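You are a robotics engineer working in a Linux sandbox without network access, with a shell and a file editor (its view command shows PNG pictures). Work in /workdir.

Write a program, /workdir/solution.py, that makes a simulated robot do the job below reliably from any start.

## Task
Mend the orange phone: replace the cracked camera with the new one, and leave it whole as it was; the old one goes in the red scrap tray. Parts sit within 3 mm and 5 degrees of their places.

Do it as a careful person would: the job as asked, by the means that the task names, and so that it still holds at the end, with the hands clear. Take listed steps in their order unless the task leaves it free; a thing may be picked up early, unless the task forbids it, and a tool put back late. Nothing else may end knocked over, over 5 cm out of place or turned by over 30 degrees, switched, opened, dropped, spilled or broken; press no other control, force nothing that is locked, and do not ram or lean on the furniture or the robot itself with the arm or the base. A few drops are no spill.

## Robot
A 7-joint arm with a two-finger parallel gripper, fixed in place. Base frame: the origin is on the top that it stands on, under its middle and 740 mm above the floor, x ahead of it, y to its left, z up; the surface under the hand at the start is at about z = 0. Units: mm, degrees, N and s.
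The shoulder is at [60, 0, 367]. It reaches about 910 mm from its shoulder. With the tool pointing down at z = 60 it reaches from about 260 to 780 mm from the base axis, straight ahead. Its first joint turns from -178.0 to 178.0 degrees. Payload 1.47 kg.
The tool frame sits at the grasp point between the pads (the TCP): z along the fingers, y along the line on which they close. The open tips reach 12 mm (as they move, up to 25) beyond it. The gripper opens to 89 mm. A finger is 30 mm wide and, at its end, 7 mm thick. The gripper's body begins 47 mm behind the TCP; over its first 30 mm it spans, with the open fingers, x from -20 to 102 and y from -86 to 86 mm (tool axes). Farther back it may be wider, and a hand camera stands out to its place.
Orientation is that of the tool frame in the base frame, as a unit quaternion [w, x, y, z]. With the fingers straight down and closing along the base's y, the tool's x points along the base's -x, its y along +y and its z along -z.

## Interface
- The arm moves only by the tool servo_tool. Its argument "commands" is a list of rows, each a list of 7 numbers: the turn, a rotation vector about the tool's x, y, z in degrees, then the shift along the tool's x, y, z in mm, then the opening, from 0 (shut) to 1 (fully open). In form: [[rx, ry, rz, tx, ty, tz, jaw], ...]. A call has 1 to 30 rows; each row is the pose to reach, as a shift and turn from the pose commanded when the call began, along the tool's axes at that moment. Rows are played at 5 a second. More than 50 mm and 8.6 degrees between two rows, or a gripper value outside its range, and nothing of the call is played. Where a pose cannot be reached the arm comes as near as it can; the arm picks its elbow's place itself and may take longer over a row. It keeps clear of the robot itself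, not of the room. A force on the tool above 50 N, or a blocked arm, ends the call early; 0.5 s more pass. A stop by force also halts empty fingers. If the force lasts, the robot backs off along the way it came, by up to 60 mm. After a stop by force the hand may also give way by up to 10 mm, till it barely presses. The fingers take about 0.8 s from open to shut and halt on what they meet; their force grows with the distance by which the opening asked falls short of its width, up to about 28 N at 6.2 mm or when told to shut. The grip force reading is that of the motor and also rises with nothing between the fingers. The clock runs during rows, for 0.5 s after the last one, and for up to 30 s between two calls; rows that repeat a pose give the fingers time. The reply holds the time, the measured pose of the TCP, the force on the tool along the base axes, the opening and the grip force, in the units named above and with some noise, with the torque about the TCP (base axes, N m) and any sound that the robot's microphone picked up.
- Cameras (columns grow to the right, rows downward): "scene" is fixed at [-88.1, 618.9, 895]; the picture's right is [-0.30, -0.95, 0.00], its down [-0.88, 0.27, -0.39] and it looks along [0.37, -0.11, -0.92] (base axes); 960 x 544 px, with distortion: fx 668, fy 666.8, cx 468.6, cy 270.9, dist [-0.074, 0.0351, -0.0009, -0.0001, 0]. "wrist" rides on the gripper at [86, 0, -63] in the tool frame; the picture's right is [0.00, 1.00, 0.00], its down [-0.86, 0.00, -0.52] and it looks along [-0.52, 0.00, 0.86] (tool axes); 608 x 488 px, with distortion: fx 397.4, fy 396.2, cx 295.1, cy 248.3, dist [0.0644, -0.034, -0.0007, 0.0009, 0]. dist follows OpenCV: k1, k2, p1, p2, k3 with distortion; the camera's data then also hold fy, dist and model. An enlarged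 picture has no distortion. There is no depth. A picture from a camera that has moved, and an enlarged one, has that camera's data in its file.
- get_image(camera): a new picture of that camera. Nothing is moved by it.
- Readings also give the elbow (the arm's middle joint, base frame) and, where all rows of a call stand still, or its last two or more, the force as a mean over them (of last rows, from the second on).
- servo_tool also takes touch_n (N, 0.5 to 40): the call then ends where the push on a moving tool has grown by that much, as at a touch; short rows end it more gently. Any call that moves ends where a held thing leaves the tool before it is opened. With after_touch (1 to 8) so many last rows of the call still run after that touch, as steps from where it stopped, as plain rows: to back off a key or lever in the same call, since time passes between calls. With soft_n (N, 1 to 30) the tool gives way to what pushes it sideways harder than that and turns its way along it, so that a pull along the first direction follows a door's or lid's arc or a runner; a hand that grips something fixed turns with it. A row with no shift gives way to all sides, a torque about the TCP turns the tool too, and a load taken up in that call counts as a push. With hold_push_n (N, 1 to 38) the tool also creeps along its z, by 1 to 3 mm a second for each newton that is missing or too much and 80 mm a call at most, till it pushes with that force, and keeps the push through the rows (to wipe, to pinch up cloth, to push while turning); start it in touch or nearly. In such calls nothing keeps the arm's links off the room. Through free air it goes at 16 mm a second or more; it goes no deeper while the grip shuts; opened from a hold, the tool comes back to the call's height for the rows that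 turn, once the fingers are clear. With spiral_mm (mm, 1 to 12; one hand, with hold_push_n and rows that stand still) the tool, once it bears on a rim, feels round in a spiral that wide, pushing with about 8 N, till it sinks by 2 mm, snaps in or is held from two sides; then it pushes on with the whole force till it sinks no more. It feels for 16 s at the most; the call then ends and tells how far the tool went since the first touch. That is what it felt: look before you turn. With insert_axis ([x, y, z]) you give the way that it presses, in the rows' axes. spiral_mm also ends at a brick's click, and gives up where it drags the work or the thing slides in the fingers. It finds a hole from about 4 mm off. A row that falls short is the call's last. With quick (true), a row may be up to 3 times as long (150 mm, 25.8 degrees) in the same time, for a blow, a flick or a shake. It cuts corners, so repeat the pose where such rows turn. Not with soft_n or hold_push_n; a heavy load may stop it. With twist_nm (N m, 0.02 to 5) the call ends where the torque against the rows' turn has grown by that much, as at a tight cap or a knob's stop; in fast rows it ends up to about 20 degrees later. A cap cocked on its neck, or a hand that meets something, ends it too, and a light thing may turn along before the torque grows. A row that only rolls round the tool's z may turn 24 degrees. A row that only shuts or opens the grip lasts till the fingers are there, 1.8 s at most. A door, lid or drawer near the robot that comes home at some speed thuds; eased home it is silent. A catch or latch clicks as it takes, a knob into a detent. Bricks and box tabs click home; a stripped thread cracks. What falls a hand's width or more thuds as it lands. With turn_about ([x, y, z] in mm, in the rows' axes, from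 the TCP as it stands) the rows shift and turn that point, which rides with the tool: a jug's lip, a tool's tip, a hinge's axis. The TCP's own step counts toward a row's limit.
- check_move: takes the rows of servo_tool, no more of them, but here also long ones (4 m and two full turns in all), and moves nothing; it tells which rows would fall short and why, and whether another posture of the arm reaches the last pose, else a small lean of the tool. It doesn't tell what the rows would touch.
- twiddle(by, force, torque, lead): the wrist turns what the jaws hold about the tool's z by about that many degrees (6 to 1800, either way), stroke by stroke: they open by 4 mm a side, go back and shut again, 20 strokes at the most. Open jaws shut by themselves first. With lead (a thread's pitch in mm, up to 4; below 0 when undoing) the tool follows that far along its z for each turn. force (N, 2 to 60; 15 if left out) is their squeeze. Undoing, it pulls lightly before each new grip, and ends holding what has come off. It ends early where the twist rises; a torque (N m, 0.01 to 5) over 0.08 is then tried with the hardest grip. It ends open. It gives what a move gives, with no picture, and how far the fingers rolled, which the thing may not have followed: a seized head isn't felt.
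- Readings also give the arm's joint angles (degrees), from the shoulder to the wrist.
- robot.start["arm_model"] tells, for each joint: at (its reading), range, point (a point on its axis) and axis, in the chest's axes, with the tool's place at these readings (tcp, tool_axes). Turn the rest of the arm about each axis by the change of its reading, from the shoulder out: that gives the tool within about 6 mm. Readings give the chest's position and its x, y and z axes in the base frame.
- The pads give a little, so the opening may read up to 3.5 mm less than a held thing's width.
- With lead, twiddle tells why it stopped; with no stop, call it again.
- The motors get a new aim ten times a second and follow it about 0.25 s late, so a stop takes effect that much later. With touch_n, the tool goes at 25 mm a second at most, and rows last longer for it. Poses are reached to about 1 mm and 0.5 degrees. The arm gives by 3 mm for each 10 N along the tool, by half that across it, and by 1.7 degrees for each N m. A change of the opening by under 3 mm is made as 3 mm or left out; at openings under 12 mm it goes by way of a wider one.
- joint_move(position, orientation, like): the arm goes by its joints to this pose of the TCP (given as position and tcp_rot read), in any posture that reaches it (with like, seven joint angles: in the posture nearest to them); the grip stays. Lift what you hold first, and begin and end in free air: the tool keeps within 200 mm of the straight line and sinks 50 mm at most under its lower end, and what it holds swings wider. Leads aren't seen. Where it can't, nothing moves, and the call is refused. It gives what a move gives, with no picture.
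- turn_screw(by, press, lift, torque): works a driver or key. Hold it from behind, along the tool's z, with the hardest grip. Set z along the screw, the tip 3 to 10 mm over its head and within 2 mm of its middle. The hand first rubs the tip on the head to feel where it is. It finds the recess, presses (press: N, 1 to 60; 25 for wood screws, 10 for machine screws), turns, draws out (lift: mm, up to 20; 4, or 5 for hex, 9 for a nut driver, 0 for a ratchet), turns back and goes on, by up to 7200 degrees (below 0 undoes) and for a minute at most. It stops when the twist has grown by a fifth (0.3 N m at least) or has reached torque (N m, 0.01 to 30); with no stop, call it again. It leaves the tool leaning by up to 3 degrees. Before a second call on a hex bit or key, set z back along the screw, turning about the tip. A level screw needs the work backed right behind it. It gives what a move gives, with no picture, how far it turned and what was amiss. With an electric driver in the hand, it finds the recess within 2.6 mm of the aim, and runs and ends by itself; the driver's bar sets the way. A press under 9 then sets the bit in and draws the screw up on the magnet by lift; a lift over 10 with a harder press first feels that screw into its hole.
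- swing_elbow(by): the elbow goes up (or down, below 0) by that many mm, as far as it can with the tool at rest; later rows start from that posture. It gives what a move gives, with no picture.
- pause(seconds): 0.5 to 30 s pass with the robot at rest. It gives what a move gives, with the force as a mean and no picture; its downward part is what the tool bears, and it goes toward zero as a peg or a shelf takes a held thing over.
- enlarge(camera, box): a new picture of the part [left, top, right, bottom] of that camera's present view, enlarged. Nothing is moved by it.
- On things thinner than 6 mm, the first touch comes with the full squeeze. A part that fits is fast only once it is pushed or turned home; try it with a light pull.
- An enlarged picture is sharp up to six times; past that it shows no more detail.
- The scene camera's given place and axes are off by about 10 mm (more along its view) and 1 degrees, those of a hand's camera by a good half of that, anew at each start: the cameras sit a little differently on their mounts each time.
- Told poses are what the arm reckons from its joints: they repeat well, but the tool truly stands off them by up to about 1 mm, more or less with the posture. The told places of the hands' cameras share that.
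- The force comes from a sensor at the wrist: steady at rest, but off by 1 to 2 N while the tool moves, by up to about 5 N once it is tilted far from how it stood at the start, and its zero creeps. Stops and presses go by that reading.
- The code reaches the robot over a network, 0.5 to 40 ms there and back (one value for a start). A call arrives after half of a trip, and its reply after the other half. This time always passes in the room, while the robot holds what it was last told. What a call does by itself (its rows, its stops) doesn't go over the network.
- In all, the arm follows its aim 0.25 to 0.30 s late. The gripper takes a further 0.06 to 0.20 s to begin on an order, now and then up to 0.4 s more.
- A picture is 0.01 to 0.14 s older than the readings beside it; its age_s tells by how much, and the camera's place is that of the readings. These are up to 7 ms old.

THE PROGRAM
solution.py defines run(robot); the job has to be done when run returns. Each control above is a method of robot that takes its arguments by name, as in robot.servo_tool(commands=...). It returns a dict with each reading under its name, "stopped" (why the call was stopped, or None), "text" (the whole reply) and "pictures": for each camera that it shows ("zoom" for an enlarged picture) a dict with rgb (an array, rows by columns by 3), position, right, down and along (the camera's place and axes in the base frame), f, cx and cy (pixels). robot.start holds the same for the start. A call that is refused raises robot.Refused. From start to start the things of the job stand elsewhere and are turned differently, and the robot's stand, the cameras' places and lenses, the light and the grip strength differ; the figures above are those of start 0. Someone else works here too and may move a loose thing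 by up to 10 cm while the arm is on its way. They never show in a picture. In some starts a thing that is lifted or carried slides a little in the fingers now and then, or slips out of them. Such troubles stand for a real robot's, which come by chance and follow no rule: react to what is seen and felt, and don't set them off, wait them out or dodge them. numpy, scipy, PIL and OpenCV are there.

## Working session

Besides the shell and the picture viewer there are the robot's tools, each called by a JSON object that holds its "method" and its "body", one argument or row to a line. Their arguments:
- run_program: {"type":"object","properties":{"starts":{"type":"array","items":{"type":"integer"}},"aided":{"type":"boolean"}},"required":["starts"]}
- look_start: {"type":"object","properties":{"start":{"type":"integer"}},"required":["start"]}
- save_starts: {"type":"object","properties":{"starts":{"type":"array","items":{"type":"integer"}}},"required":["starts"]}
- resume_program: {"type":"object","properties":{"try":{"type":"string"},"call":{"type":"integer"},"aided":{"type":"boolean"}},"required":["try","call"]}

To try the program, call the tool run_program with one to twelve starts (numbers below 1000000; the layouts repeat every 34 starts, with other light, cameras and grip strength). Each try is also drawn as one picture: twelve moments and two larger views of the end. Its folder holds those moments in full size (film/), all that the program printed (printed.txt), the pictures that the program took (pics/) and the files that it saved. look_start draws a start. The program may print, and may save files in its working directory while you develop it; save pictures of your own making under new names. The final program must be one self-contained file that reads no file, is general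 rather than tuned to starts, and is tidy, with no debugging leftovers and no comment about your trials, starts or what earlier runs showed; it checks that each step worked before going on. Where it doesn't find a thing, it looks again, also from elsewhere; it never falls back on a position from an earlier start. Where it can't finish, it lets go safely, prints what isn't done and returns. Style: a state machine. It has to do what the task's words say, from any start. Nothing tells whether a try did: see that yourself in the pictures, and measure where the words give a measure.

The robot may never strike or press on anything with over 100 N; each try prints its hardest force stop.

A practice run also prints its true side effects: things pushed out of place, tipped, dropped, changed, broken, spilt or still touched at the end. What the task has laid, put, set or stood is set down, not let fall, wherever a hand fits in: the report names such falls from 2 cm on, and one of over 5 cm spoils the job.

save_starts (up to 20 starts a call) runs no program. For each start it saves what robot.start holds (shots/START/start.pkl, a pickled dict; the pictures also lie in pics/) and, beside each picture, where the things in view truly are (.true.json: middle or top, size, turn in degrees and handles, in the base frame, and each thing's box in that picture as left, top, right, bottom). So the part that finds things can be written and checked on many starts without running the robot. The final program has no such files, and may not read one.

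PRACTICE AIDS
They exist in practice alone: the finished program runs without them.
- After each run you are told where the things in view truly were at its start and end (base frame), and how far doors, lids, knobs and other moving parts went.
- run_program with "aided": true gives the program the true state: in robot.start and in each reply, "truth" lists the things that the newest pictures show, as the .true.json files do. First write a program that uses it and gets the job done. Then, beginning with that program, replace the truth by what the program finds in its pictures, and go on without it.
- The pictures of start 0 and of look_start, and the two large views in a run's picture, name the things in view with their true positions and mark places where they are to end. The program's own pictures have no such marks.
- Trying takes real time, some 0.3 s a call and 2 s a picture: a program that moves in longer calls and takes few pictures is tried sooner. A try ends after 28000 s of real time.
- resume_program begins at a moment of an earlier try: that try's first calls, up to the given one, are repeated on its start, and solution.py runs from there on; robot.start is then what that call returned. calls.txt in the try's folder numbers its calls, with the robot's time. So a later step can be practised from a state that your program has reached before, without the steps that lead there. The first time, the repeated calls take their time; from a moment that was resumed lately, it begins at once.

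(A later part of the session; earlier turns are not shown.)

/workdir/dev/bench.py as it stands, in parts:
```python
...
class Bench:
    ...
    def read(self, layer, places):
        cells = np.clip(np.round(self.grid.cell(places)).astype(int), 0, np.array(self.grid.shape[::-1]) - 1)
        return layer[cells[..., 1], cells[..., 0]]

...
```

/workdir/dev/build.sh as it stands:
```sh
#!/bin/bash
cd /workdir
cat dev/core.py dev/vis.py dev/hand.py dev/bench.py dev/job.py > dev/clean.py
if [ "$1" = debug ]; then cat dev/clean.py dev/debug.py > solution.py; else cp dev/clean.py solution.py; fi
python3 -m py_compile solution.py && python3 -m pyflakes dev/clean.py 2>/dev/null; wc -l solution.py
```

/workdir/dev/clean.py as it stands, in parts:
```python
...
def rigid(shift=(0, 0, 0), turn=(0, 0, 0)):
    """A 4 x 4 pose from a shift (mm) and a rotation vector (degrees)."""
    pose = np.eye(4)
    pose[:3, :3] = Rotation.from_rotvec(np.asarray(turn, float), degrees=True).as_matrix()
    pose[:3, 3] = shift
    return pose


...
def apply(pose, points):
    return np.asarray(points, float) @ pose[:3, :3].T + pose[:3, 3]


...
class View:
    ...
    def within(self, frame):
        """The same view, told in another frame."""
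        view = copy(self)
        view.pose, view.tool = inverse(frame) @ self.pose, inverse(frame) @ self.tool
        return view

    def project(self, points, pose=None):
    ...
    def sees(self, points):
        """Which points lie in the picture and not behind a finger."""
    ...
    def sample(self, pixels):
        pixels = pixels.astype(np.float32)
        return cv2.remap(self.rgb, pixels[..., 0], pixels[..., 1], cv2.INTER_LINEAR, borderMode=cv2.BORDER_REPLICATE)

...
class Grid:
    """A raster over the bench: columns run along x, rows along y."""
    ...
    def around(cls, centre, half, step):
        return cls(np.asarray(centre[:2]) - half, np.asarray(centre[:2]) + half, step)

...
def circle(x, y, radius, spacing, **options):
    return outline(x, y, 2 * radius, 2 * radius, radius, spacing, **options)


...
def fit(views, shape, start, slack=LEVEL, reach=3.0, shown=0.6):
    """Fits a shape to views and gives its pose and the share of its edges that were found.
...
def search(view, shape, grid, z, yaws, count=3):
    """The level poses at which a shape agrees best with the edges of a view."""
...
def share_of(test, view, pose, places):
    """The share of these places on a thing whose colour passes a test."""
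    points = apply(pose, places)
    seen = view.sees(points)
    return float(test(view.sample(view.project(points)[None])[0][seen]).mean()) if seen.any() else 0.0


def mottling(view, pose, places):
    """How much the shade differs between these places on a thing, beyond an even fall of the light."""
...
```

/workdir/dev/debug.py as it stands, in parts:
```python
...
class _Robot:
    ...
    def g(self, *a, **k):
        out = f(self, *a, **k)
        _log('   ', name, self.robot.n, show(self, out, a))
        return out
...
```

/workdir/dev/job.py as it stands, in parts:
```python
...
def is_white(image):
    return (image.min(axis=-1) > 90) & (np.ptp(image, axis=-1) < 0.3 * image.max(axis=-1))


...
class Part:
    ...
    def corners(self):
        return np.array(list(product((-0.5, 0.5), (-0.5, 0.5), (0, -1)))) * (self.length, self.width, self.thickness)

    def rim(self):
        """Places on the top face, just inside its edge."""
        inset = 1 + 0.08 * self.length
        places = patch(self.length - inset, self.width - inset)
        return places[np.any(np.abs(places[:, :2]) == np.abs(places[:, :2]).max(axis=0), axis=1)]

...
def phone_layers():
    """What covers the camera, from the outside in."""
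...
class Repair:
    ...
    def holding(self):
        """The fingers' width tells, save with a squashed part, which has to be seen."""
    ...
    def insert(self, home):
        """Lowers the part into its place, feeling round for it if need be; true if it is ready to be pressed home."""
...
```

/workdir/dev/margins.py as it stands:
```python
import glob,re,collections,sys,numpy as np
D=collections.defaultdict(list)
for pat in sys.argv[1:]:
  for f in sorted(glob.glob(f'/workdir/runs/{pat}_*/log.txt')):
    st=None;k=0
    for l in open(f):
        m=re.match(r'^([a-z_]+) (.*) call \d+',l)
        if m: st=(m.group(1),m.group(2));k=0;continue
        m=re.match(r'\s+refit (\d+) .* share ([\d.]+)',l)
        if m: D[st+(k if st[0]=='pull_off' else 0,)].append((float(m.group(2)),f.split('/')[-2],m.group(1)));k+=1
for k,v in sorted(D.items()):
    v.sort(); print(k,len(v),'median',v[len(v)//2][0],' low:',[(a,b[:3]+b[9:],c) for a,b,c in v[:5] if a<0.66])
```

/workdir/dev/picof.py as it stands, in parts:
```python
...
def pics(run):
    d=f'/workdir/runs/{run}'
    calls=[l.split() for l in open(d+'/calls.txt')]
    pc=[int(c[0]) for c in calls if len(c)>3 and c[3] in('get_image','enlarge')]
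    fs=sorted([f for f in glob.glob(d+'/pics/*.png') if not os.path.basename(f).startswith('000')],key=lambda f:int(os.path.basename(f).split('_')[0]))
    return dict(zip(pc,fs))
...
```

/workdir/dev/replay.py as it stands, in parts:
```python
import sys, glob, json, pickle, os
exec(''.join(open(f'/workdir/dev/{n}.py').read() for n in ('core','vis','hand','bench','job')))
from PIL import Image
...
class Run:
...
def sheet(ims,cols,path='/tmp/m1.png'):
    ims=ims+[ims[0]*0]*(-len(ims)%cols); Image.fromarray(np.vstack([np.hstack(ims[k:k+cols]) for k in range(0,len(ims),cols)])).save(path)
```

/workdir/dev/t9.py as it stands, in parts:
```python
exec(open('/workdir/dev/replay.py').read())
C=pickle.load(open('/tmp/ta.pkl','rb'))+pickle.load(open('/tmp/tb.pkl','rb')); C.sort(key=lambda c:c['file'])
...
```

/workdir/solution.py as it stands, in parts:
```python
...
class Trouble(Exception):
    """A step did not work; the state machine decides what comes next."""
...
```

```bash
cd /workdir; for s in 25 27 24 22; do echo "=== $s"; sed -n '/^seat rear/,/^final_check/p' runs/076_start$s/log.txt | grep -v "soft_n" | cut -c1-200; done; python3 dev/margins.py 076 | grep -v 'low: \[\]'
```

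```text
=== 25
seat rear shell call 385 t 493.8
    jig [ 0.4  0.2  0.  -0. ] [  29.   31.  -10.  125.   12.   24. -126.]
    refit 392 [-0.2 -0.3 51.2 -0.2  0.  -0.2] share 0.93 moved [ 0.3  0.  -0.3  0.  -0.  -0.6] truth [-0.9 -0.3 47. ] top 52.0 yaw 0.4 tilt 0
     # 399 {'touch_n': 2.5} [-0.7 -0.4 58.1] F [-0.1 -0.4  0.1] w 58.0  stopped in row 3: touch
     # 400 {'hold_push_n': 6, 'spiral_mm': 3} [-0.5 -0.1 50. ] F [-1.2 -0.3  3.2] w 58.0  stopped in row 3: it sank and bears again, or is held from two sides
    insert 401 home [-1.1 -0.5 49. ] -179.1 at [-0.5  0.2 50. ] -179.3 True
    release 411 [-0.5 -0.2 33.8  0.   0.   0.6]
check_seat rear shell call 411 t 528.7
    refit 414 [-0.3 -0.2 34.3 -0.   0.1  0.6] share 0.97 moved [ 0.2  0.2  0.  -0.   0.1 -0.1] truth [-0.9 -0.3 30. ] top 35.0 yaw 1.4 tilt 0
    jig [ 0.  -0.1 -0.1  0. ] [  33.   25.  -15.  126.   12.   31. -126.]
    survey 422 tray [ 29.4 107.6  15.4  -0.    0.  -13.3]
fetch bumper case call 422 t 541.3
    inspect_layer 428 [  -8.9 -129.8   13.     0.     0.    -0.1] -> [  -7.4 -130.4   13.     0.     0.    -0.1] truth [  -8.6 -130.4    8.1] top 13.0 yaw 0.3 tilt 0
pick_up bumper case call 428 t 546.2
    refit 432 [  -8.5 -130.5   13.3   -0.    -0.    -0.2] share 0.56 moved [-1.2 -0.1  0.3 -0.  -0.  -0.1] truth [  -8.6 -130.4    8.1] top 13.0 yaw 0.3 tilt 0
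    grip 443 tool [  -8.3 -130.3   26.8] head 180 w 45.2 hold [ 0.2 -0.3 13.5]
seat bumper case call 447 t 564.4
    jig [-0.2 -0.1  0.1  0. ] [  33.   30.  -14.  125.   16.   26. -129.]
    refit 458 [-0.8  0.7 53.5 -0.1  0.5  0.5] share 0.81 moved [ 0.8  0.1 -0.5  0.   0.6 -0.3] truth [-1.4  0.6 49. ] top 54.0 yaw 1.3 tilt 0
     # 466 {'touch_n': 2.5} [-1.6  0.6 56.6] F [-0.5 -0.3  0.4] w 61.5  stopped in row 3: touch
     # 467 {'hold_push_n': 6, 'spiral_mm': 3} [-1.1  0.3 48.4] F [-1.4 -1.6  5.2] w 61.5  stopped in row 3: it sank and bears again, or is held from two sides
    insert 468 home [-1.7  0.2 47.7] -179.2 at [-1.1  0.3 48.4] -179.0 True
    release 476 [-0.2 -0.2 35.4  0.   0.   0.3]
check_seat bumper case call 476 t 606.7
    refit 479 [-1.   0.2 36.3  0.  -0.1  0.6] share 0.97 moved [-0.   0.  -0.1  0.  -0.1  0.1] truth [-0.7 -0.1 31. ] top 37.0 yaw 1.3 tilt 0
    jig [-0.   0.  -0.1 -0. ] [  34.   25.  -16.  126.   12.   31. -126.]
    survey 488 tray [ 29.3 107.3  15.2  -0.    0.  -13.4]
final_check cracked camera call 488 t 620.0
=== 27
seat rear shell call 380 t 498.4
    jig [-0.   0.  -0.3  0. ] [  79.   33.  -52.  144.   63.   29. -162.]
    refit 387 [ 0.2 -1.1 51.1 -0.  -0.   0.2] share 0.94 moved [-0.2 -0.8 -0.4 -0.  -0.   0.2] truth [ 0.8 -0.5 46.6] top 52.0 yaw -0.2 tilt 0
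     # 397 {'touch_n': 2.5} [-0.2  0.8 50.2] F [ 0.3 -0.2  0.8] w 58.1  stopped in row 3: touch
    insert 397 home [-0.2  0.9 48.5] 179.7 at [-0.2  0.8 50.2] 180.0 True
    release 407 [-0.1 -0.3 34.4  0.   0.   0.1]
check_seat rear shell call 407 t 533.1
    refit 409 [-0.2 -0.  34.5  0.  -0.1  0.1] share 0.96 moved [-0.1 -0.   0.5  0.  -0.1  0.1] truth [ 0.1  0.2 30.6] top 35.0 yaw -0.2 tilt 0
    jig [ 0.1 -0.3  0.5 -0. ] [ 142.  -15. -130.  148.  -30.   25.  -96.]
    survey 418 tray [   7.2  179.3   15.9    0.     0.  -124. ]
fetch bumper case call 418 t 546.0
    inspect_layer 424 [ -10.7 -130.7   13.     0.     0.    -0.1] -> [  -9.5 -130.8   13.     0.     0.     0. ] truth [ -10.5 -131.     8.1] top 13.0 yaw -0.2 tilt 0
pick_up bumper case call 424 t 550.5
    refit 428 [ -10.9 -130.8   12.9   -0.    -0.     0.1] share 0.76 moved [-1.4  0.  -0.1 -0.  -0.   0.1] truth [ -10.5 -131.     8.1] top 13.0 yaw -0.2 tilt 0
    grip 438 tool [ -10.6 -131.1   25.6] head -180 w 45.2 hold [ 0.3  0.4 12.7]
seat bumper case call 442 t 568.1
    jig [-0.1  0.2 -0.1 -0. ] [ 140.  -27. -131.  146.  -53.   25.  -79.]
    refit 453 [ 0.1 -1.4 54.  -0.4 -0.2 -0.1] share 0.91 moved [ 0.3 -0.8 -0.1 -0.   0.   0.3] truth [-0.  -1.2 48.2] top 55.0 yaw -0.2 tilt 1
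     # 460 {'touch_n': 2.5} [ 0.4  1.1 56.6] F [ 0.2 -0.3  0.7] w 61.7  stopped in row 3: touch
     # 461 {'hold_push_n': 6, 'spiral_mm': 3} [ 0.2  0.9 47.9] F [-1.1 -0.9  4.5] w 61.7  stopped in row 3: it sank and bears again, or is held from two sides
    insert 462 home [-0.2  0.7 46.1] 179.9 at [ 0.2  0.9 47.9] 179.9 True
    release 473 [-0.2  0.2 35.8  0.   0.   0.3]
check_seat bumper case call 473 t 611.1
    refit 476 [-0.5 -0.1 36.4 -0.   0.2  0.2] share 0.94 moved [-0.3 -0.3  0.4 -0.   0.2  0.1] truth [-0.   0.3 31.2] top 37.0 yaw -0.2 tilt 0
    jig [ 0.1  0.  -0.   0. ] [ 134.  -20. -122.  148.  -39.   27.  -89.]
    survey 484 tray [   6.7  179.5   15.3   -0.    -0.  -124.2]
final_check cracked camera call 484 t 624.1
=== 24
seat rear shell call 395 t 497.2
    jig [-0.1 -0.1  0.   0. ] [  16.   18.    1.  149.   -0.   13. -117.]
    refit 402 [-0.3 -0.4 51.8  0.1 -0.3  0.4] share 0.93 moved [-0.4 -1.   0.2 -0.  -0.1  0.1] truth [-0.8  0.2 46.9] top 53.0 yaw 0.0 tilt 0
     # 411 {'touch_n': 2.5} [ 0.   1.3 49.2] F [-0.7  0.2  0.4] w 58.1  stopped in row 3: touch
    insert 411 home [-0.2  1.  47.8] -179.9 at [ 0.   1.3 49.2] -180.0 True
    release 424 [-0.3  0.3 33.5  0.   0.   0.2]
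check_seat rear shell call 424 t 535.7
    refit 427 [-0.3 -0.1 34.2 -0.  -0.   0.1] share 0.98 moved [-0.4 -0.3  0.1 -0.  -0.  -0. ] truth [-0.8  0.2 29.9] top 35.0 yaw 0.0 tilt 0
    jig [-0.1 -0.1 -0.1 -0. ] [  14.    9.    3.  150.   -2.   21. -116.]
    survey 435 tray [ -3.8 191.8  15.3   0.    0.   91.8]
fetch bumper case call 435 t 548.4
    inspect_layer 441 [  -9.8 -130.1   13.     0.     0.     0. ] -> [  -9.  -131.    13.     0.     0.    -0.1] truth [  -9.8 -130.5    8. ] top 13.0 yaw 0.0 tilt 0
pick_up bumper case call 441 t 553.3
    refit 445 [  -9.9 -130.6   13.2   -0.    -0.    -0.1] share 0.69 moved [-0.9  0.4  0.2 -0.  -0.   0. ] truth [  -9.8 -130.5    8. ] top 13.0 yaw 0.0 tilt 0
    grip 456 tool [ -10.2 -130.    26. ] head -180 w 45.2 hold [-0.1 -0.5 12.8]
seat bumper case call 460 t 571.7
    jig [ 0.1  0.3 -0.1  0. ] [  24.   16.   -5.  149.    6.   15. -122.]
    refit 471 [-0.6  0.1 53.8 -0.2  0.4  0.5] share 0.88 moved [ 0.4 -0.1 -0.  -0.   0.3  0.1] truth [-0.8 -0.  48. ] top 54.0 yaw 0.0 tilt 0
     # 478 {'touch_n': 2.5} [-1.5  0.3 56. ] F [-0.4  0.7  0.2] w 61.6  stopped in row 3: touch
     # 479 {'hold_push_n': 6, 'spiral_mm': 3} [-0.3  0.5 47.8] F [-0.3  0.   5.5] w 61.6  stopped in row 3: it sank and bears again, or is held from two sides
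    insert 480 home [-1.   0.8 46. ] -179.7 at [-0.3  0.5 47.8] -178.9 True
    release 490 [ 0.2 -0.  36.1  0.   0.   0.8]
check_seat bumper case call 490 t 616.3
    refit 493 [-0.2 -0.1 36.5 -0.   0.2  0.3] share 0.94 moved [ 0.2 -0.1  0.6  0.   0.2  0.1] truth [-0.8 -0.  31. ] top 37.0 yaw 0.0 tilt 0
    jig [ 0.1 -0.1  0.1 -0. ] [  20.    9.   -3.  150.    2.   21. -119.]
    survey 501 tray [ -3.9 191.7  15.4   0.    0.   91.8]
final_check cracked camera call 501 t 629.1
=== 22
seat rear shell call 391 t 495.8
    jig [ 0.2 -0.1  0.2  0. ] [  17.   25.   -2.  135.    2.   20. -122.]
    refit 398 [-0.3  1.  51.8  0.  -0.1 -0.5] share 0.94 moved [ 0.   0.3  0.1  0.  -0.1 -0.1] truth [-0.3  1.4 46.7] top 53.0 yaw 0.2 tilt 0
     # 408 {'touch_n': 2.5} [-0.4 -0.7 49.5] F [-0.5  0.3  0.2] w 57.9  stopped in row 3: touch
    insert 408 home [-0.3 -0.5 48.2] 179.9 at [-0.4 -0.7 49.5] 179.7 True
    release 418 [-0.8 -0.1 34.   0.   0.  -0.5]
check_seat rear shell call 418 t 530.6
    refit 421 [-0.3  0.3 33.9 -0.  -0.2 -0.4] share 0.97 moved [-0.3  0.  -0.1  0.  -0.2 -0.1] truth [-0.3 -0.  29.7] top 35.0 yaw 0.2 tilt 0
    jig [-0.2  0.1 -0.1 -0. ] [  17.   18.   -2.  136.    2.   26. -121.]
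    survey 429 tray [  50.6 -102.4   16.2   -0.     0.   -83.3]
fetch bumper case call 429 t 543.4
    inspect_layer 435 [  -9.8 -204.2   13.     0.     0.     0.1] -> [  -9.4 -203.5   13.     0.     0.     0.1] truth [  -9.  -203.8    7.8] top 13.0 yaw 0.3 tilt 0
pick_up bumper case call 435 t 548.8
    refit 439 [  -9.6 -203.7   12.7   -0.    -0.     0. ] share 0.66 moved [-0.2 -0.2 -0.3 -0.  -0.  -0.1] truth [  -9.  -203.8    7.8] top 13.0 yaw 0.3 tilt 0
    grip 448 tool [ -10.3 -203.6   27.1] head -180 w 45.1 hold [-0.6 -0.2 14.4]
seat bumper case call 452 t 565.4
    jig [ 0.   0.2 -0.   0. ] [  22.   24.   -6.  135.    7.   21. -125.]
    refit 463 [-0.4  1.4 54.2 -0.2 -0.1 -0.7] share 0.81 moved [ 0.4  1.2  0.   0.   0.2 -0. ] truth [-0.1  1.  48.9] top 55.0 yaw -0.8 tilt 0
     # 470 {'touch_n': 2.5} [-1.7 -1.2 57.9] F [-0.2 -0.1  0.4] w 61.4  stopped in row 3: touch
     # 471 {'hold_push_n': 6, 'spiral_mm': 3} [-1.1 -0.7 49.1] F [-1.2 -0.4  3.8] w 61.4  stopped in row 3: it sank and bears again, or is held from two sides
    insert 472 home [-1.5 -1.2 47.9] 179.7 at [-0.9 -0.7 49.1] 179.8 True
    release 482 [ 0.2  0.3 36.1  0.   0.  -0.4]
check_seat bumper case call 482 t 605.9
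    refit 485 [-0.  -0.2 36.1  0.   0.1 -0.4] share 0.94 moved [ 0.4 -0.1 -0.   0.   0.1 -0. ] truth [-0.1 -0.4 30.9] top 37.0 yaw 0.2 tilt 0
    jig [ 0.1 -0.1  0.1 -0. ] [  22.   18.   -7.  136.    5.   26. -124.]
    survey 493 tray [  50.9 -102.8   16.3   -0.    -0.   -83.3]
final_check cracked camera call 493 t 618.8
('pick_up', 'bumper case', 0) 4 median 0.69  low: [(0.56, '07625', '432')]
```

```bash
cd /workdir && cat > dev/t10.py <<'E'
import sys,re
exec(open('/workdir/dev/replay.py').read())
sys.path.insert(0,'/workdir/dev'); from picof import pics
L={p.name:p for p in phone_layers()}
for d in sys.argv[1:]:
    try: r=Run(d); P=pics(d)
    except Exception as e: continue
    name=None
    for l in open(f'/workdir/runs/{d}/log.txt'):
        m=re.match(r'^([a-z_]+) (.*) call \d+',l)
        if m: name=m.group(2); continue
        m=re.match(r'\s+inspect_layer (\d+) \[(.*?)\] -> \[(.*?)\]',l)
        if m and name in L:
            n=int(m.group(1)); g=np.array(m.group(3).split(),float); guess=rigid(g[:3],g[3:]); part=L[name]
            ks=[k for k in P if k<=n][-2:]; views=[r.view(P[k]) for k in ks]
            yaws=np.add.outer((0,180),np.arange(-24,25,3)).ravel(); grid=Grid.around((0,0),part.shape.radius+30,0.5+part.length/250)
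            res=[]
            for view in views:
                for pose in search(view.within(guess),part.shape,grid,0,yaws,2):
                    pose,_=fit([view],part.shape,guess@pose,(5,5,5,5,5,5),4)
                    for reach in (5,2): pose,share=fit(views,part.shape,pose,(5,5,5,3,3,5),reach)
                    right=np.abs(apply(pose,part.corners())-apply(guess,part.corners())).max()<5
                    res.append((share,right,np.mean([share_of(part.colour,v,pose,part.rim()) for v in views]), 0 if part.blank is None else min(mottling(v,pose,part.blank) for v in views)))
            good=max([x for x in res if x[1]],default=(0,0,0,0)); bad=max([x[0] for x in res if not x[1]],default=0)
            print(d,name.replace(' ','_'),'%.2f %.2f %.2f %.2f'%(good[0],good[2],good[3],bad),flush=True)
E
R=$(ls runs | grep -E '^(061|062|067|074|076)_'); A=$(echo "$R" | awk 'NR%2==0'); B=$(echo "$R" | awk 'NR%2==1'); time (python3 dev/t10.py $A > /tmp/a.txt & python3 dev/t10.py $B > /tmp/b.txt; wait); cat /tmp/a.txt /tmp/b.txt | python3 -c "
import sys,collections,numpy as np
D=collections.defaultdict(list)
for l in sys.stdin:
    a=l.split(); D[a[1]].append([float(x) for x in a[2:]])
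np.set_printoptions(linewidth=200,precision=2)
for k,v in D.items():
    v=np.array(v); print(k,len(v),'share',np.sort(v[:,0])[:8],np.median(v[:,0]),'| colour',np.sort(v[:,1])[:4],'| mottle',np.sort(v[:,2])[-4:],'| wrong',np.sort(v[:,3])[-4:])
"
```

```text
lens_bracket 53 share [0.86 0.87 0.88 0.88 0.89 0.91 0.95 0.97] 0.99 | colour [1. 1. 1. 1.] | mottle [0.04 0.04 0.04 0.05] | wrong [0.6  0.61 0.61 0.62]
top_shield 50 share [0.87 0.96 0.97 0.98 0.98 0.98 0.98 0.98] 1.0 | colour [1. 1. 1. 1.] | mottle [0. 0. 0. 0.] | wrong [0.46 0.46 0.46 0.47]
rear_shell 56 share [0.71 0.82 0.92 0.92 0.94 0.95 0.97 0.97] 0.98 | colour [0.7  0.7  0.79 0.79] | mottle [0. 0. 0. 0.] | wrong [0.59 0.6  0.6  0.69]
bumper_case 57 share [0.7  0.71 0.71 0.71 0.71 0.72 0.72 0.72] 0.77 | colour [1. 1. 1. 1.] | mottle [0. 0. 0. 0.] | wrong [0.62 0.62 0.63 0.64]
real	2m45.490s
user	5m14.218s
sys	0m2.165s
```

```bash
cd /workdir && cat /tmp/a.txt /tmp/b.txt | grep rear | sort -k4,4n | head -8; cat /tmp/a.txt /tmp/b.txt | grep rear | awk '{print $4}' | sort | uniq -c; cat /tmp/a.txt /tmp/b.txt | grep rear | sort -k3,3n | head -3
```

```text
061_start81 rear_shell 0.98 0.70 0.00 0.69
074_start117 rear_shell 0.92 0.70 0.00 0.51
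061_start68 rear_shell 0.99 0.79 0.00 0.60
061_start69 rear_shell 0.98 0.79 0.00 0.58
061_start69 rear_shell 0.99 0.79 0.00 0.58
061_start71 rear_shell 0.98 0.79 0.00 0.59
061_start72 rear_shell 0.97 0.79 0.00 0.55
061_start73 rear_shell 0.98 0.79 0.00 0.57
      2 0.70
     39 0.79
      2 0.81
      4 0.83
      1 0.85
      3 0.88
      3 0.90
      2 1.00
062_start78 rear_shell 0.71 1.00 0.00 0.49
061_start73 rear_shell 0.82 1.00 0.00 0.50
067_start86 rear_shell 0.92 0.79 0.00 0.58
```

```bash
cd /workdir && grep -n "inspect_layer\|^fetch rear\|^pick_up rear\|^!!" runs/061_start81/log.txt runs/074_start117/log.txt | cut -c1-230 | grep -A3 -i "rear" | head -30; cat > /tmp/x.py <<'E'
import sys,re
exec(open('/workdir/dev/replay.py').read())
sys.path.insert(0,'/workdir/dev'); from picof import pics
part=phone_layers()[1]; ims=[]
for d in ('061_start81','074_start117'):
    r=Run(d); P=pics(d); name=None
    for l in open(f'/workdir/runs/{d}/log.txt'):
        m=re.match(r'^([a-z_]+) (.*) call \d+',l)
        if m: name=m.group(2); continue
        m=re.match(r'\s+inspect_layer (\d+) \[(.*?)\] -> \[(.*?)\]',l)
        if m and name==part.name:
            n=int(m.group(1)); g=np.array(m.group(3).split(),float); pose=rigid(g[:3],g[3:])
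            for k in [k for k in P if k<=n][-2:]:
                v=r.view(P[k]); im=np.clip(v.rgb,0,255).astype(np.uint8).copy(); pts=apply(pose,part.rim()); px=v.project(pts); c=v.sample(px[None])[0]
                for p,s,w in zip(px,v.sees(pts),is_white(c)): cv2.circle(im,tuple(np.round(p).astype(int).tolist()),4,(255,0,255) if not s else (0,255,0) if w else (255,0,0),-1)
                ims.append(cv2.resize(im,(456,366))); print(d,n,share_of(is_white,v,pose,part.rim()),np.percentile(c.min(1),[30,50]))
sheet(ims,4)
E
python3 /tmp/x.py
```

```text
runs/061_start81/log.txt:131:fetch rear shell call 422 t 564.0
runs/061_start81/log.txt:132:    inspect_layer 428 [-164.5 -123.7    9.9    0.     0.     0.1] -> [-163.5 -124.7    9.9    0.     0.     0.1] truth [-165.3 -123.3    5.1] top 11.0 yaw -0.1 tilt 0
runs/061_start81/log.txt:133:pick_up rear shell call 428 t 569.6
runs/061_start81/log.txt:135:!! 432 the rear shell is not where it was
runs/061_start81/log.txt:139:fetch rear shell call 442 t 587.7
runs/061_start81/log.txt:140:    inspect_layer 448 [-163.5 -124.7    9.9    0.     0.     0.1] -> [-211.5 -177.2    9.9    0.     0.    -0.9] truth [-213.6 -175.3    5. ] top 11.0 yaw -1.1 tilt 0
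runs/061_start81/log.txt:141:pick_up rear shell call 448 t 593.2
runs/061_start81/log.txt:159:    inspect_layer 507 [  -8.9 -179.4   13.     0.     0.     0. ] -> [  -7.1 -179.7   13.     0.     0.     0.2] truth [  -9.5 -178.     7.9] top 13.0 yaw -0.1 tilt 0
runs/074_start117/log.txt:92:    inspect_layer 276 [  74.8 -204.7    7.6    0.     0.    -0.3] -> [  75.8 -204.8    7.6    0.     0.     0. ] truth [  76.1 -205.7    4.2] top 8.0 yaw 0.1 tilt 0
runs/074_start117/log.txt:108:    inspect_layer 323 [  95.  -130.6   10.6    0.     0.     0.1] -> [  95.3 -130.7   10.6    0.     0.     0.1] truth [  95.7 -132.     6.2] top 11.0 yaw 0.1 tilt 0
runs/074_start117/log.txt:126:fetch rear shell call 374 t 480.2
runs/074_start117/log.txt:127:    inspect_layer 380 [-189.7   -0.1    9.9    0.     0.     0. ] -> [-189.7   -1.1    9.9    0.     0.     0. ] truth [-189.4   -1.9    4. ] top 11.0 yaw 0.1 tilt 0
runs/074_start117/log.txt:128:pick_up rear shell call 380 t 485.3
runs/074_start117/log.txt:130:!! 384 the rear shell is not where it was
runs/074_start117/log.txt:134:fetch rear shell call 393 t 502.6
runs/074_start117/log.txt:135:    inspect_layer 399 [-189.7   -1.1    9.9    0.     0.     0. ] -> [-213.4   90.9    9.9    0.     0.     3.2] truth [-212.8   89.9    4.2] top 11.0 yaw 3.1 tilt 0
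runs/074_start117/log.txt:136:pick_up rear shell call 399 t 507.8
runs/074_start117/log.txt:156:    inspect_layer 455 [ -10.2 -160.2   13.     0.     0.     0. ] -> [ -10.  -159.8   13.     0.     0.    -0. ] truth [  -9.6 -161.     7.2] top 13.0 yaw 0.1 tilt 0
061_start81 428 0.7916666666666666 [203.95 207.22]
061_start81 428 0.7916666666666666 [210.87 214.46]
061_start81 448 0.9333333333333333 [199.97 205.62]
061_start81 448 0.6666666666666666 [213.1  223.02]
074_start117 380 0.7916666666666666 [144.56 146.07]
074_start117 380 0.7916666666666666 [155.31 156.65]
074_start117 399 0.6428571428571429 [143.39 157.82]
074_start117 399 0.75 [132.53 145.84]
```

View /tmp/m1.png

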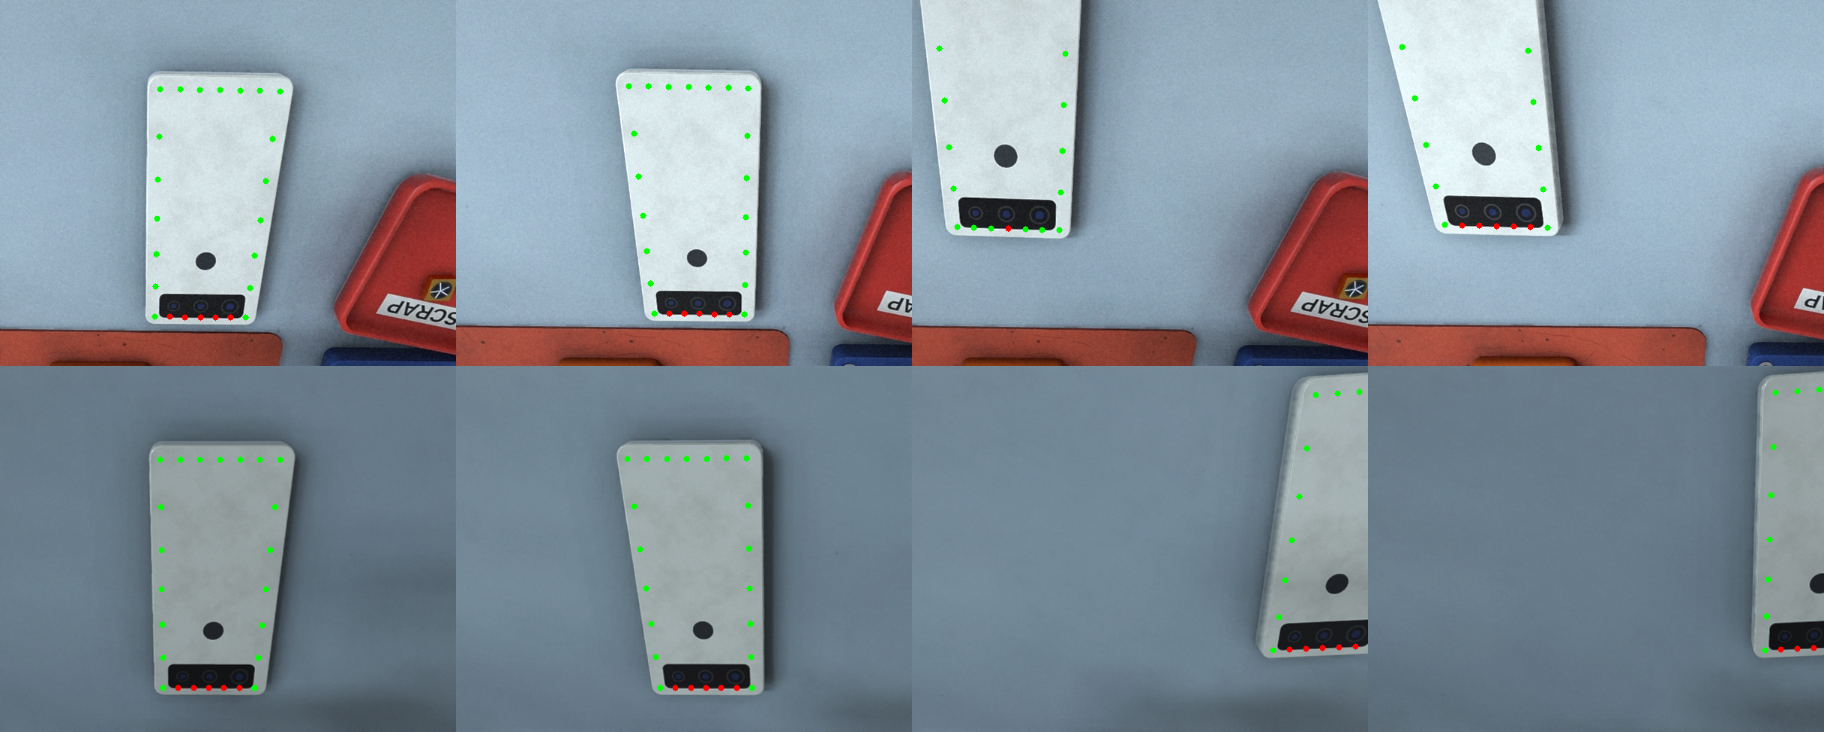

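```bash
cd /workdir && grep -n -B4 -A8 "refit 604" runs/062_start102/log.txt | cut -c1-220; grep -h -B3 "not where it was" runs/0{5,6,7}*/log.txt | grep refit | sed 's/.*share \([0-9.]*\).*/\1/' | sort | tr '\n' ' '
```

```text
196-    survey 594 tray [ 56.4 144.2  15.8  -0.    0.    0.3]
197-fetch bumper case call 594 t 813.8
198-    inspect_layer 600 [ -10.5 -129.4   13.     0.     0.     0. ] -> [  -9.5 -129.5   13.     0.     0.     0. ] truth [  -9.6 -129.1    7.6] top 13.0 yaw 0.1 tilt 0
199-pick_up bumper case call 600 t 818.9
200:    refit 604 [ -10.3 -129.5   12.9   -0.    -0.    -0. ] share 0.47 moved [-0.8 -0.1 -0.1 -0.  -0.  -0.1] truth [  -9.6 -129.1    7.6] top 13.0 yaw 0.1 tilt 0
201-!! 604 the bumper case is not where it was
0.00 0.00 0.00 0.02 0.02 0.02 0.03 0.03 0.05 0.06 0.11 0.13 0.14 0.14 0.23 0.23 0.25 0.27 0.37 0.38 0.42 0.42 0.45 0.45 0.47 0.48 
```

```bash
cd /workdir && grep -B2 "not where it was" runs/0{5,6,7}*/log.txt | grep -E "share 0\.(2[5-9]|3|4)" -A1 | cut -c1-250
```

```text
runs/054_start1/log.txt-    refit 367 [   1.6 -207.5   12.3    0.    -0.     0. ] share 0.27 moved [10.3 -4.1  0.4  0.  -0.   0. ] truth [  42.7 -207.8    7.2] top 13.0 yaw -0.2 tilt 0
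runs/054_start1/log.txt:!! 367 the rear shell is not where it was
--
runs/056_start16/log.txt-    refit 226 [ 55.    2.3  22.9   3.8  -1.9 179.6] share 0.45 moved [-0.8 -1.2  0.4 -0.  -0.   1.3] truth [ 64.5 -64.9   0.9] top 8.0 yaw -64.8 tilt 2
runs/056_start16/log.txt:!! 226 the lens bracket is not where it was
--
runs/056_start16/log.txt-    refit 246 [  46.7   -1.6   24.3   -4.4    0.6 -179.8] share 0.48 moved [ 7.3  0.4  0.6  0.  -0.   0.4] truth [ 64.8 -64.7   0.9] top 8.0 yaw -64.8 tilt 2
runs/056_start16/log.txt:!! 246 the lens bracket is not where it was
--
runs/056_start16/log.txt-    refit 295 [ 46.4  -1.3  23.9   1.4   1.  179.1] share 0.42 moved [ 7.2  0.3  0.7  0.  -0.   0.4] truth [ 64.7 -64.8   0.8] top 8.0 yaw -64.8 tilt 2
runs/056_start16/log.txt:!! 295 the lens bracket is not where it was
--
runs/056_start44/log.txt-    refit 281 [ 84.4 100.9   6.9  14.9   0.6 178. ] share 0.37 moved [-9.4  0.6 -0.4  0.   0.   0.9] truth [ 52.1 -41.2  17.3] top 34.0 yaw -17.9 tilt 35
runs/056_start44/log.txt:!! 281 the lens bracket is not where it was
--
runs/059_start45/log.txt-    refit 488 [  42.1  169.9    8.6  -14.4   -5.  -168.3] share 0.38 moved [-4.3  1.1  0.6 -0.   0.   3.5] 
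runs/059_start45/log.txt:!! 488 the lens bracket is not where it was
--
runs/059_start45/log.txt-    refit 638 [  45.3  170.5    8.1  -13.7   -6.  -167.8] share 0.45 moved [-7.3  0.9  0.8 -0.   0.   4.8] 
runs/059_start45/log.txt:!! 638 the lens bracket is not where it was
--
runs/059_start45/log.txt-    refit 673 [  45.4  170.7    8.1  -14.    -5.7 -167.6] share 0.42 moved [-7.2  1.   1.   0.   0.   4.8] 
runs/059_start45/log.txt:!! 673 the lens bracket is not where it was
--
runs/060_start16/log.txt-    refit 818 [  87.3 -209.7    7.1    0.    -0.   178.5] share 0.25 moved [ 1.4  3.  -0.5 -0.  -0.  -0.2] truth [  84.9 -238.8    2. ] top 8.0 yaw 179.2 tilt 180
runs/060_start16/log.txt:!! 818 the lens bracket is not where it was
--
runs/062_start102/log.txt-    refit 604 [ -10.3 -129.5   12.9   -0.    -0.    -0. ] share 0.47 moved [-0.8 -0.1 -0.1 -0.  -0.  -0.1] truth [  -9.6 -129.1    7.6] top 13.0 yaw 0.1 tilt 0
runs/062_start102/log.txt:!! 604 the bumper case is not where it was
```

```bash
cd /workdir && grep -n "share < 0.5\|share > 0.5" dev/job.py dev/bench.py; grep -n "blank: np.ndarray\|loose_bite=8.15" dev/*.py | grep -v "_v\|clean\|old"
```

```text
dev/job.py:190:        if share < 0.5:
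dev/job.py:409:        part.seated = share > 0.5 and self.is_at_seat(pose)
dev/job.py:509:        if share < 0.5 or not self.holding():
dev/job.py:519:            if share < 0.5:
dev/job.py:45:    blank: np.ndarray = None    # places on it of one shade, which tell it from things with a like outline
dev/job.py:108:             (4, 1, 2, 0.01, 2, 2), loose_bite=8.15, squeeze=44),
```

```bash
cd /workdir && python3 - <<'E'
p='/workdir/dev/job.py'; s=open(p).read()
def rep(a,b):
    global s
    assert s.count(a)==1,a
    s=s.replace(a,b)
rep('''like outline
''','''like outline
    least_share: float = 0.5    # of its edges that have to show in a close look; orange on the mat shows fewer
''')
rep('loose_bite=8.15, squeeze=44),','loose_bite=8.15, squeeze=44, least_share=0.36),')
rep('        if share < 0.5 or not self.holding():','        if share < self.part.least_share or not self.holding():')
rep('''            if share < 0.5:
                raise Trouble(f"the {part.name} is not where''','''            if share < part.least_share:
                raise Trouble(f"the {part.name} is not where''')
open(p,'w').write(s)
E
dev/build.sh; diff dev/solution_v9.py solution.py; awk 'length>120' solution.py | wc -l; md5sum solution.py; cp solution.py dev/solution_v10.py; grep -n -i -E "debug|truth|open\(|start [0-9]|trial|pickle|json" solution.py | head
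```

```text
1762 solution.py
728a729,732
> def fit_tray(view, guess):
>     return fit([view], TRAY, guess, (9, 9, 0.4, 0.01, 0.01, 9), 4)
> 
> 
734c738
<             pose, share = fit([view], TRAY, guess @ flat(0, 0, 0, turn), (9, 9, 0.4, 0.01, 0.01, 9), 4)
---
>             pose, share = fit_tray(view, guess @ flat(0, 0, 0, turn))
879a884
>     least_share: float = 0.5    # of its edges that have to show in a close look; orange on the mat shows fewer
942c947
<              (4, 1, 2, 0.01, 2, 2), loose_bite=8.15, squeeze=44),
---
>              (4, 1, 2, 0.01, 2, 2), loose_bite=8.15, squeeze=44, least_share=0.36),
1185,1188c1190,1194
<         seen = find_tray([self.eyes.look()], Grid.around(tray[:2, 3], 130, 1.5))
<         if seen is None:
<             raise Trouble("the scrap tray has moved")
<         if np.linalg.norm(seen[:2, 3] - tray[:2, 3]) > 8:
---
>         view = self.eyes.look()
>         if fit_tray(view, tray)[1] < 0.36:
>             seen = find_tray([view], Grid.around(tray[:2, 3], 130, 1.5))
>             if seen is None:
>                 raise Trouble("the scrap tray has moved")
1190c1196,1197
<             return self.scrap
---
>             if np.linalg.norm(seen[:2, 3] - tray[:2, 3]) > 8:
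>                 return self.scrap
1341c1348
<         if share < 0.5 or not self.holding():
---
>         if share < self.part.least_share or not self.holding():
1351c1358
<             if share < 0.5:
---
>             if share < part.least_share:
0
d41300585b2097f2a3af65cabef3c0cb  solution.py
281:        def residuals(trial):
282:            pose = start @ rigid(trial[:3], trial[3:])
283:            return np.concatenate([trial / slack] + [
450:            values = least_squares(lambda trial: np.r_[soften(misfits(trial), scale), trial / doubt], values).x
```

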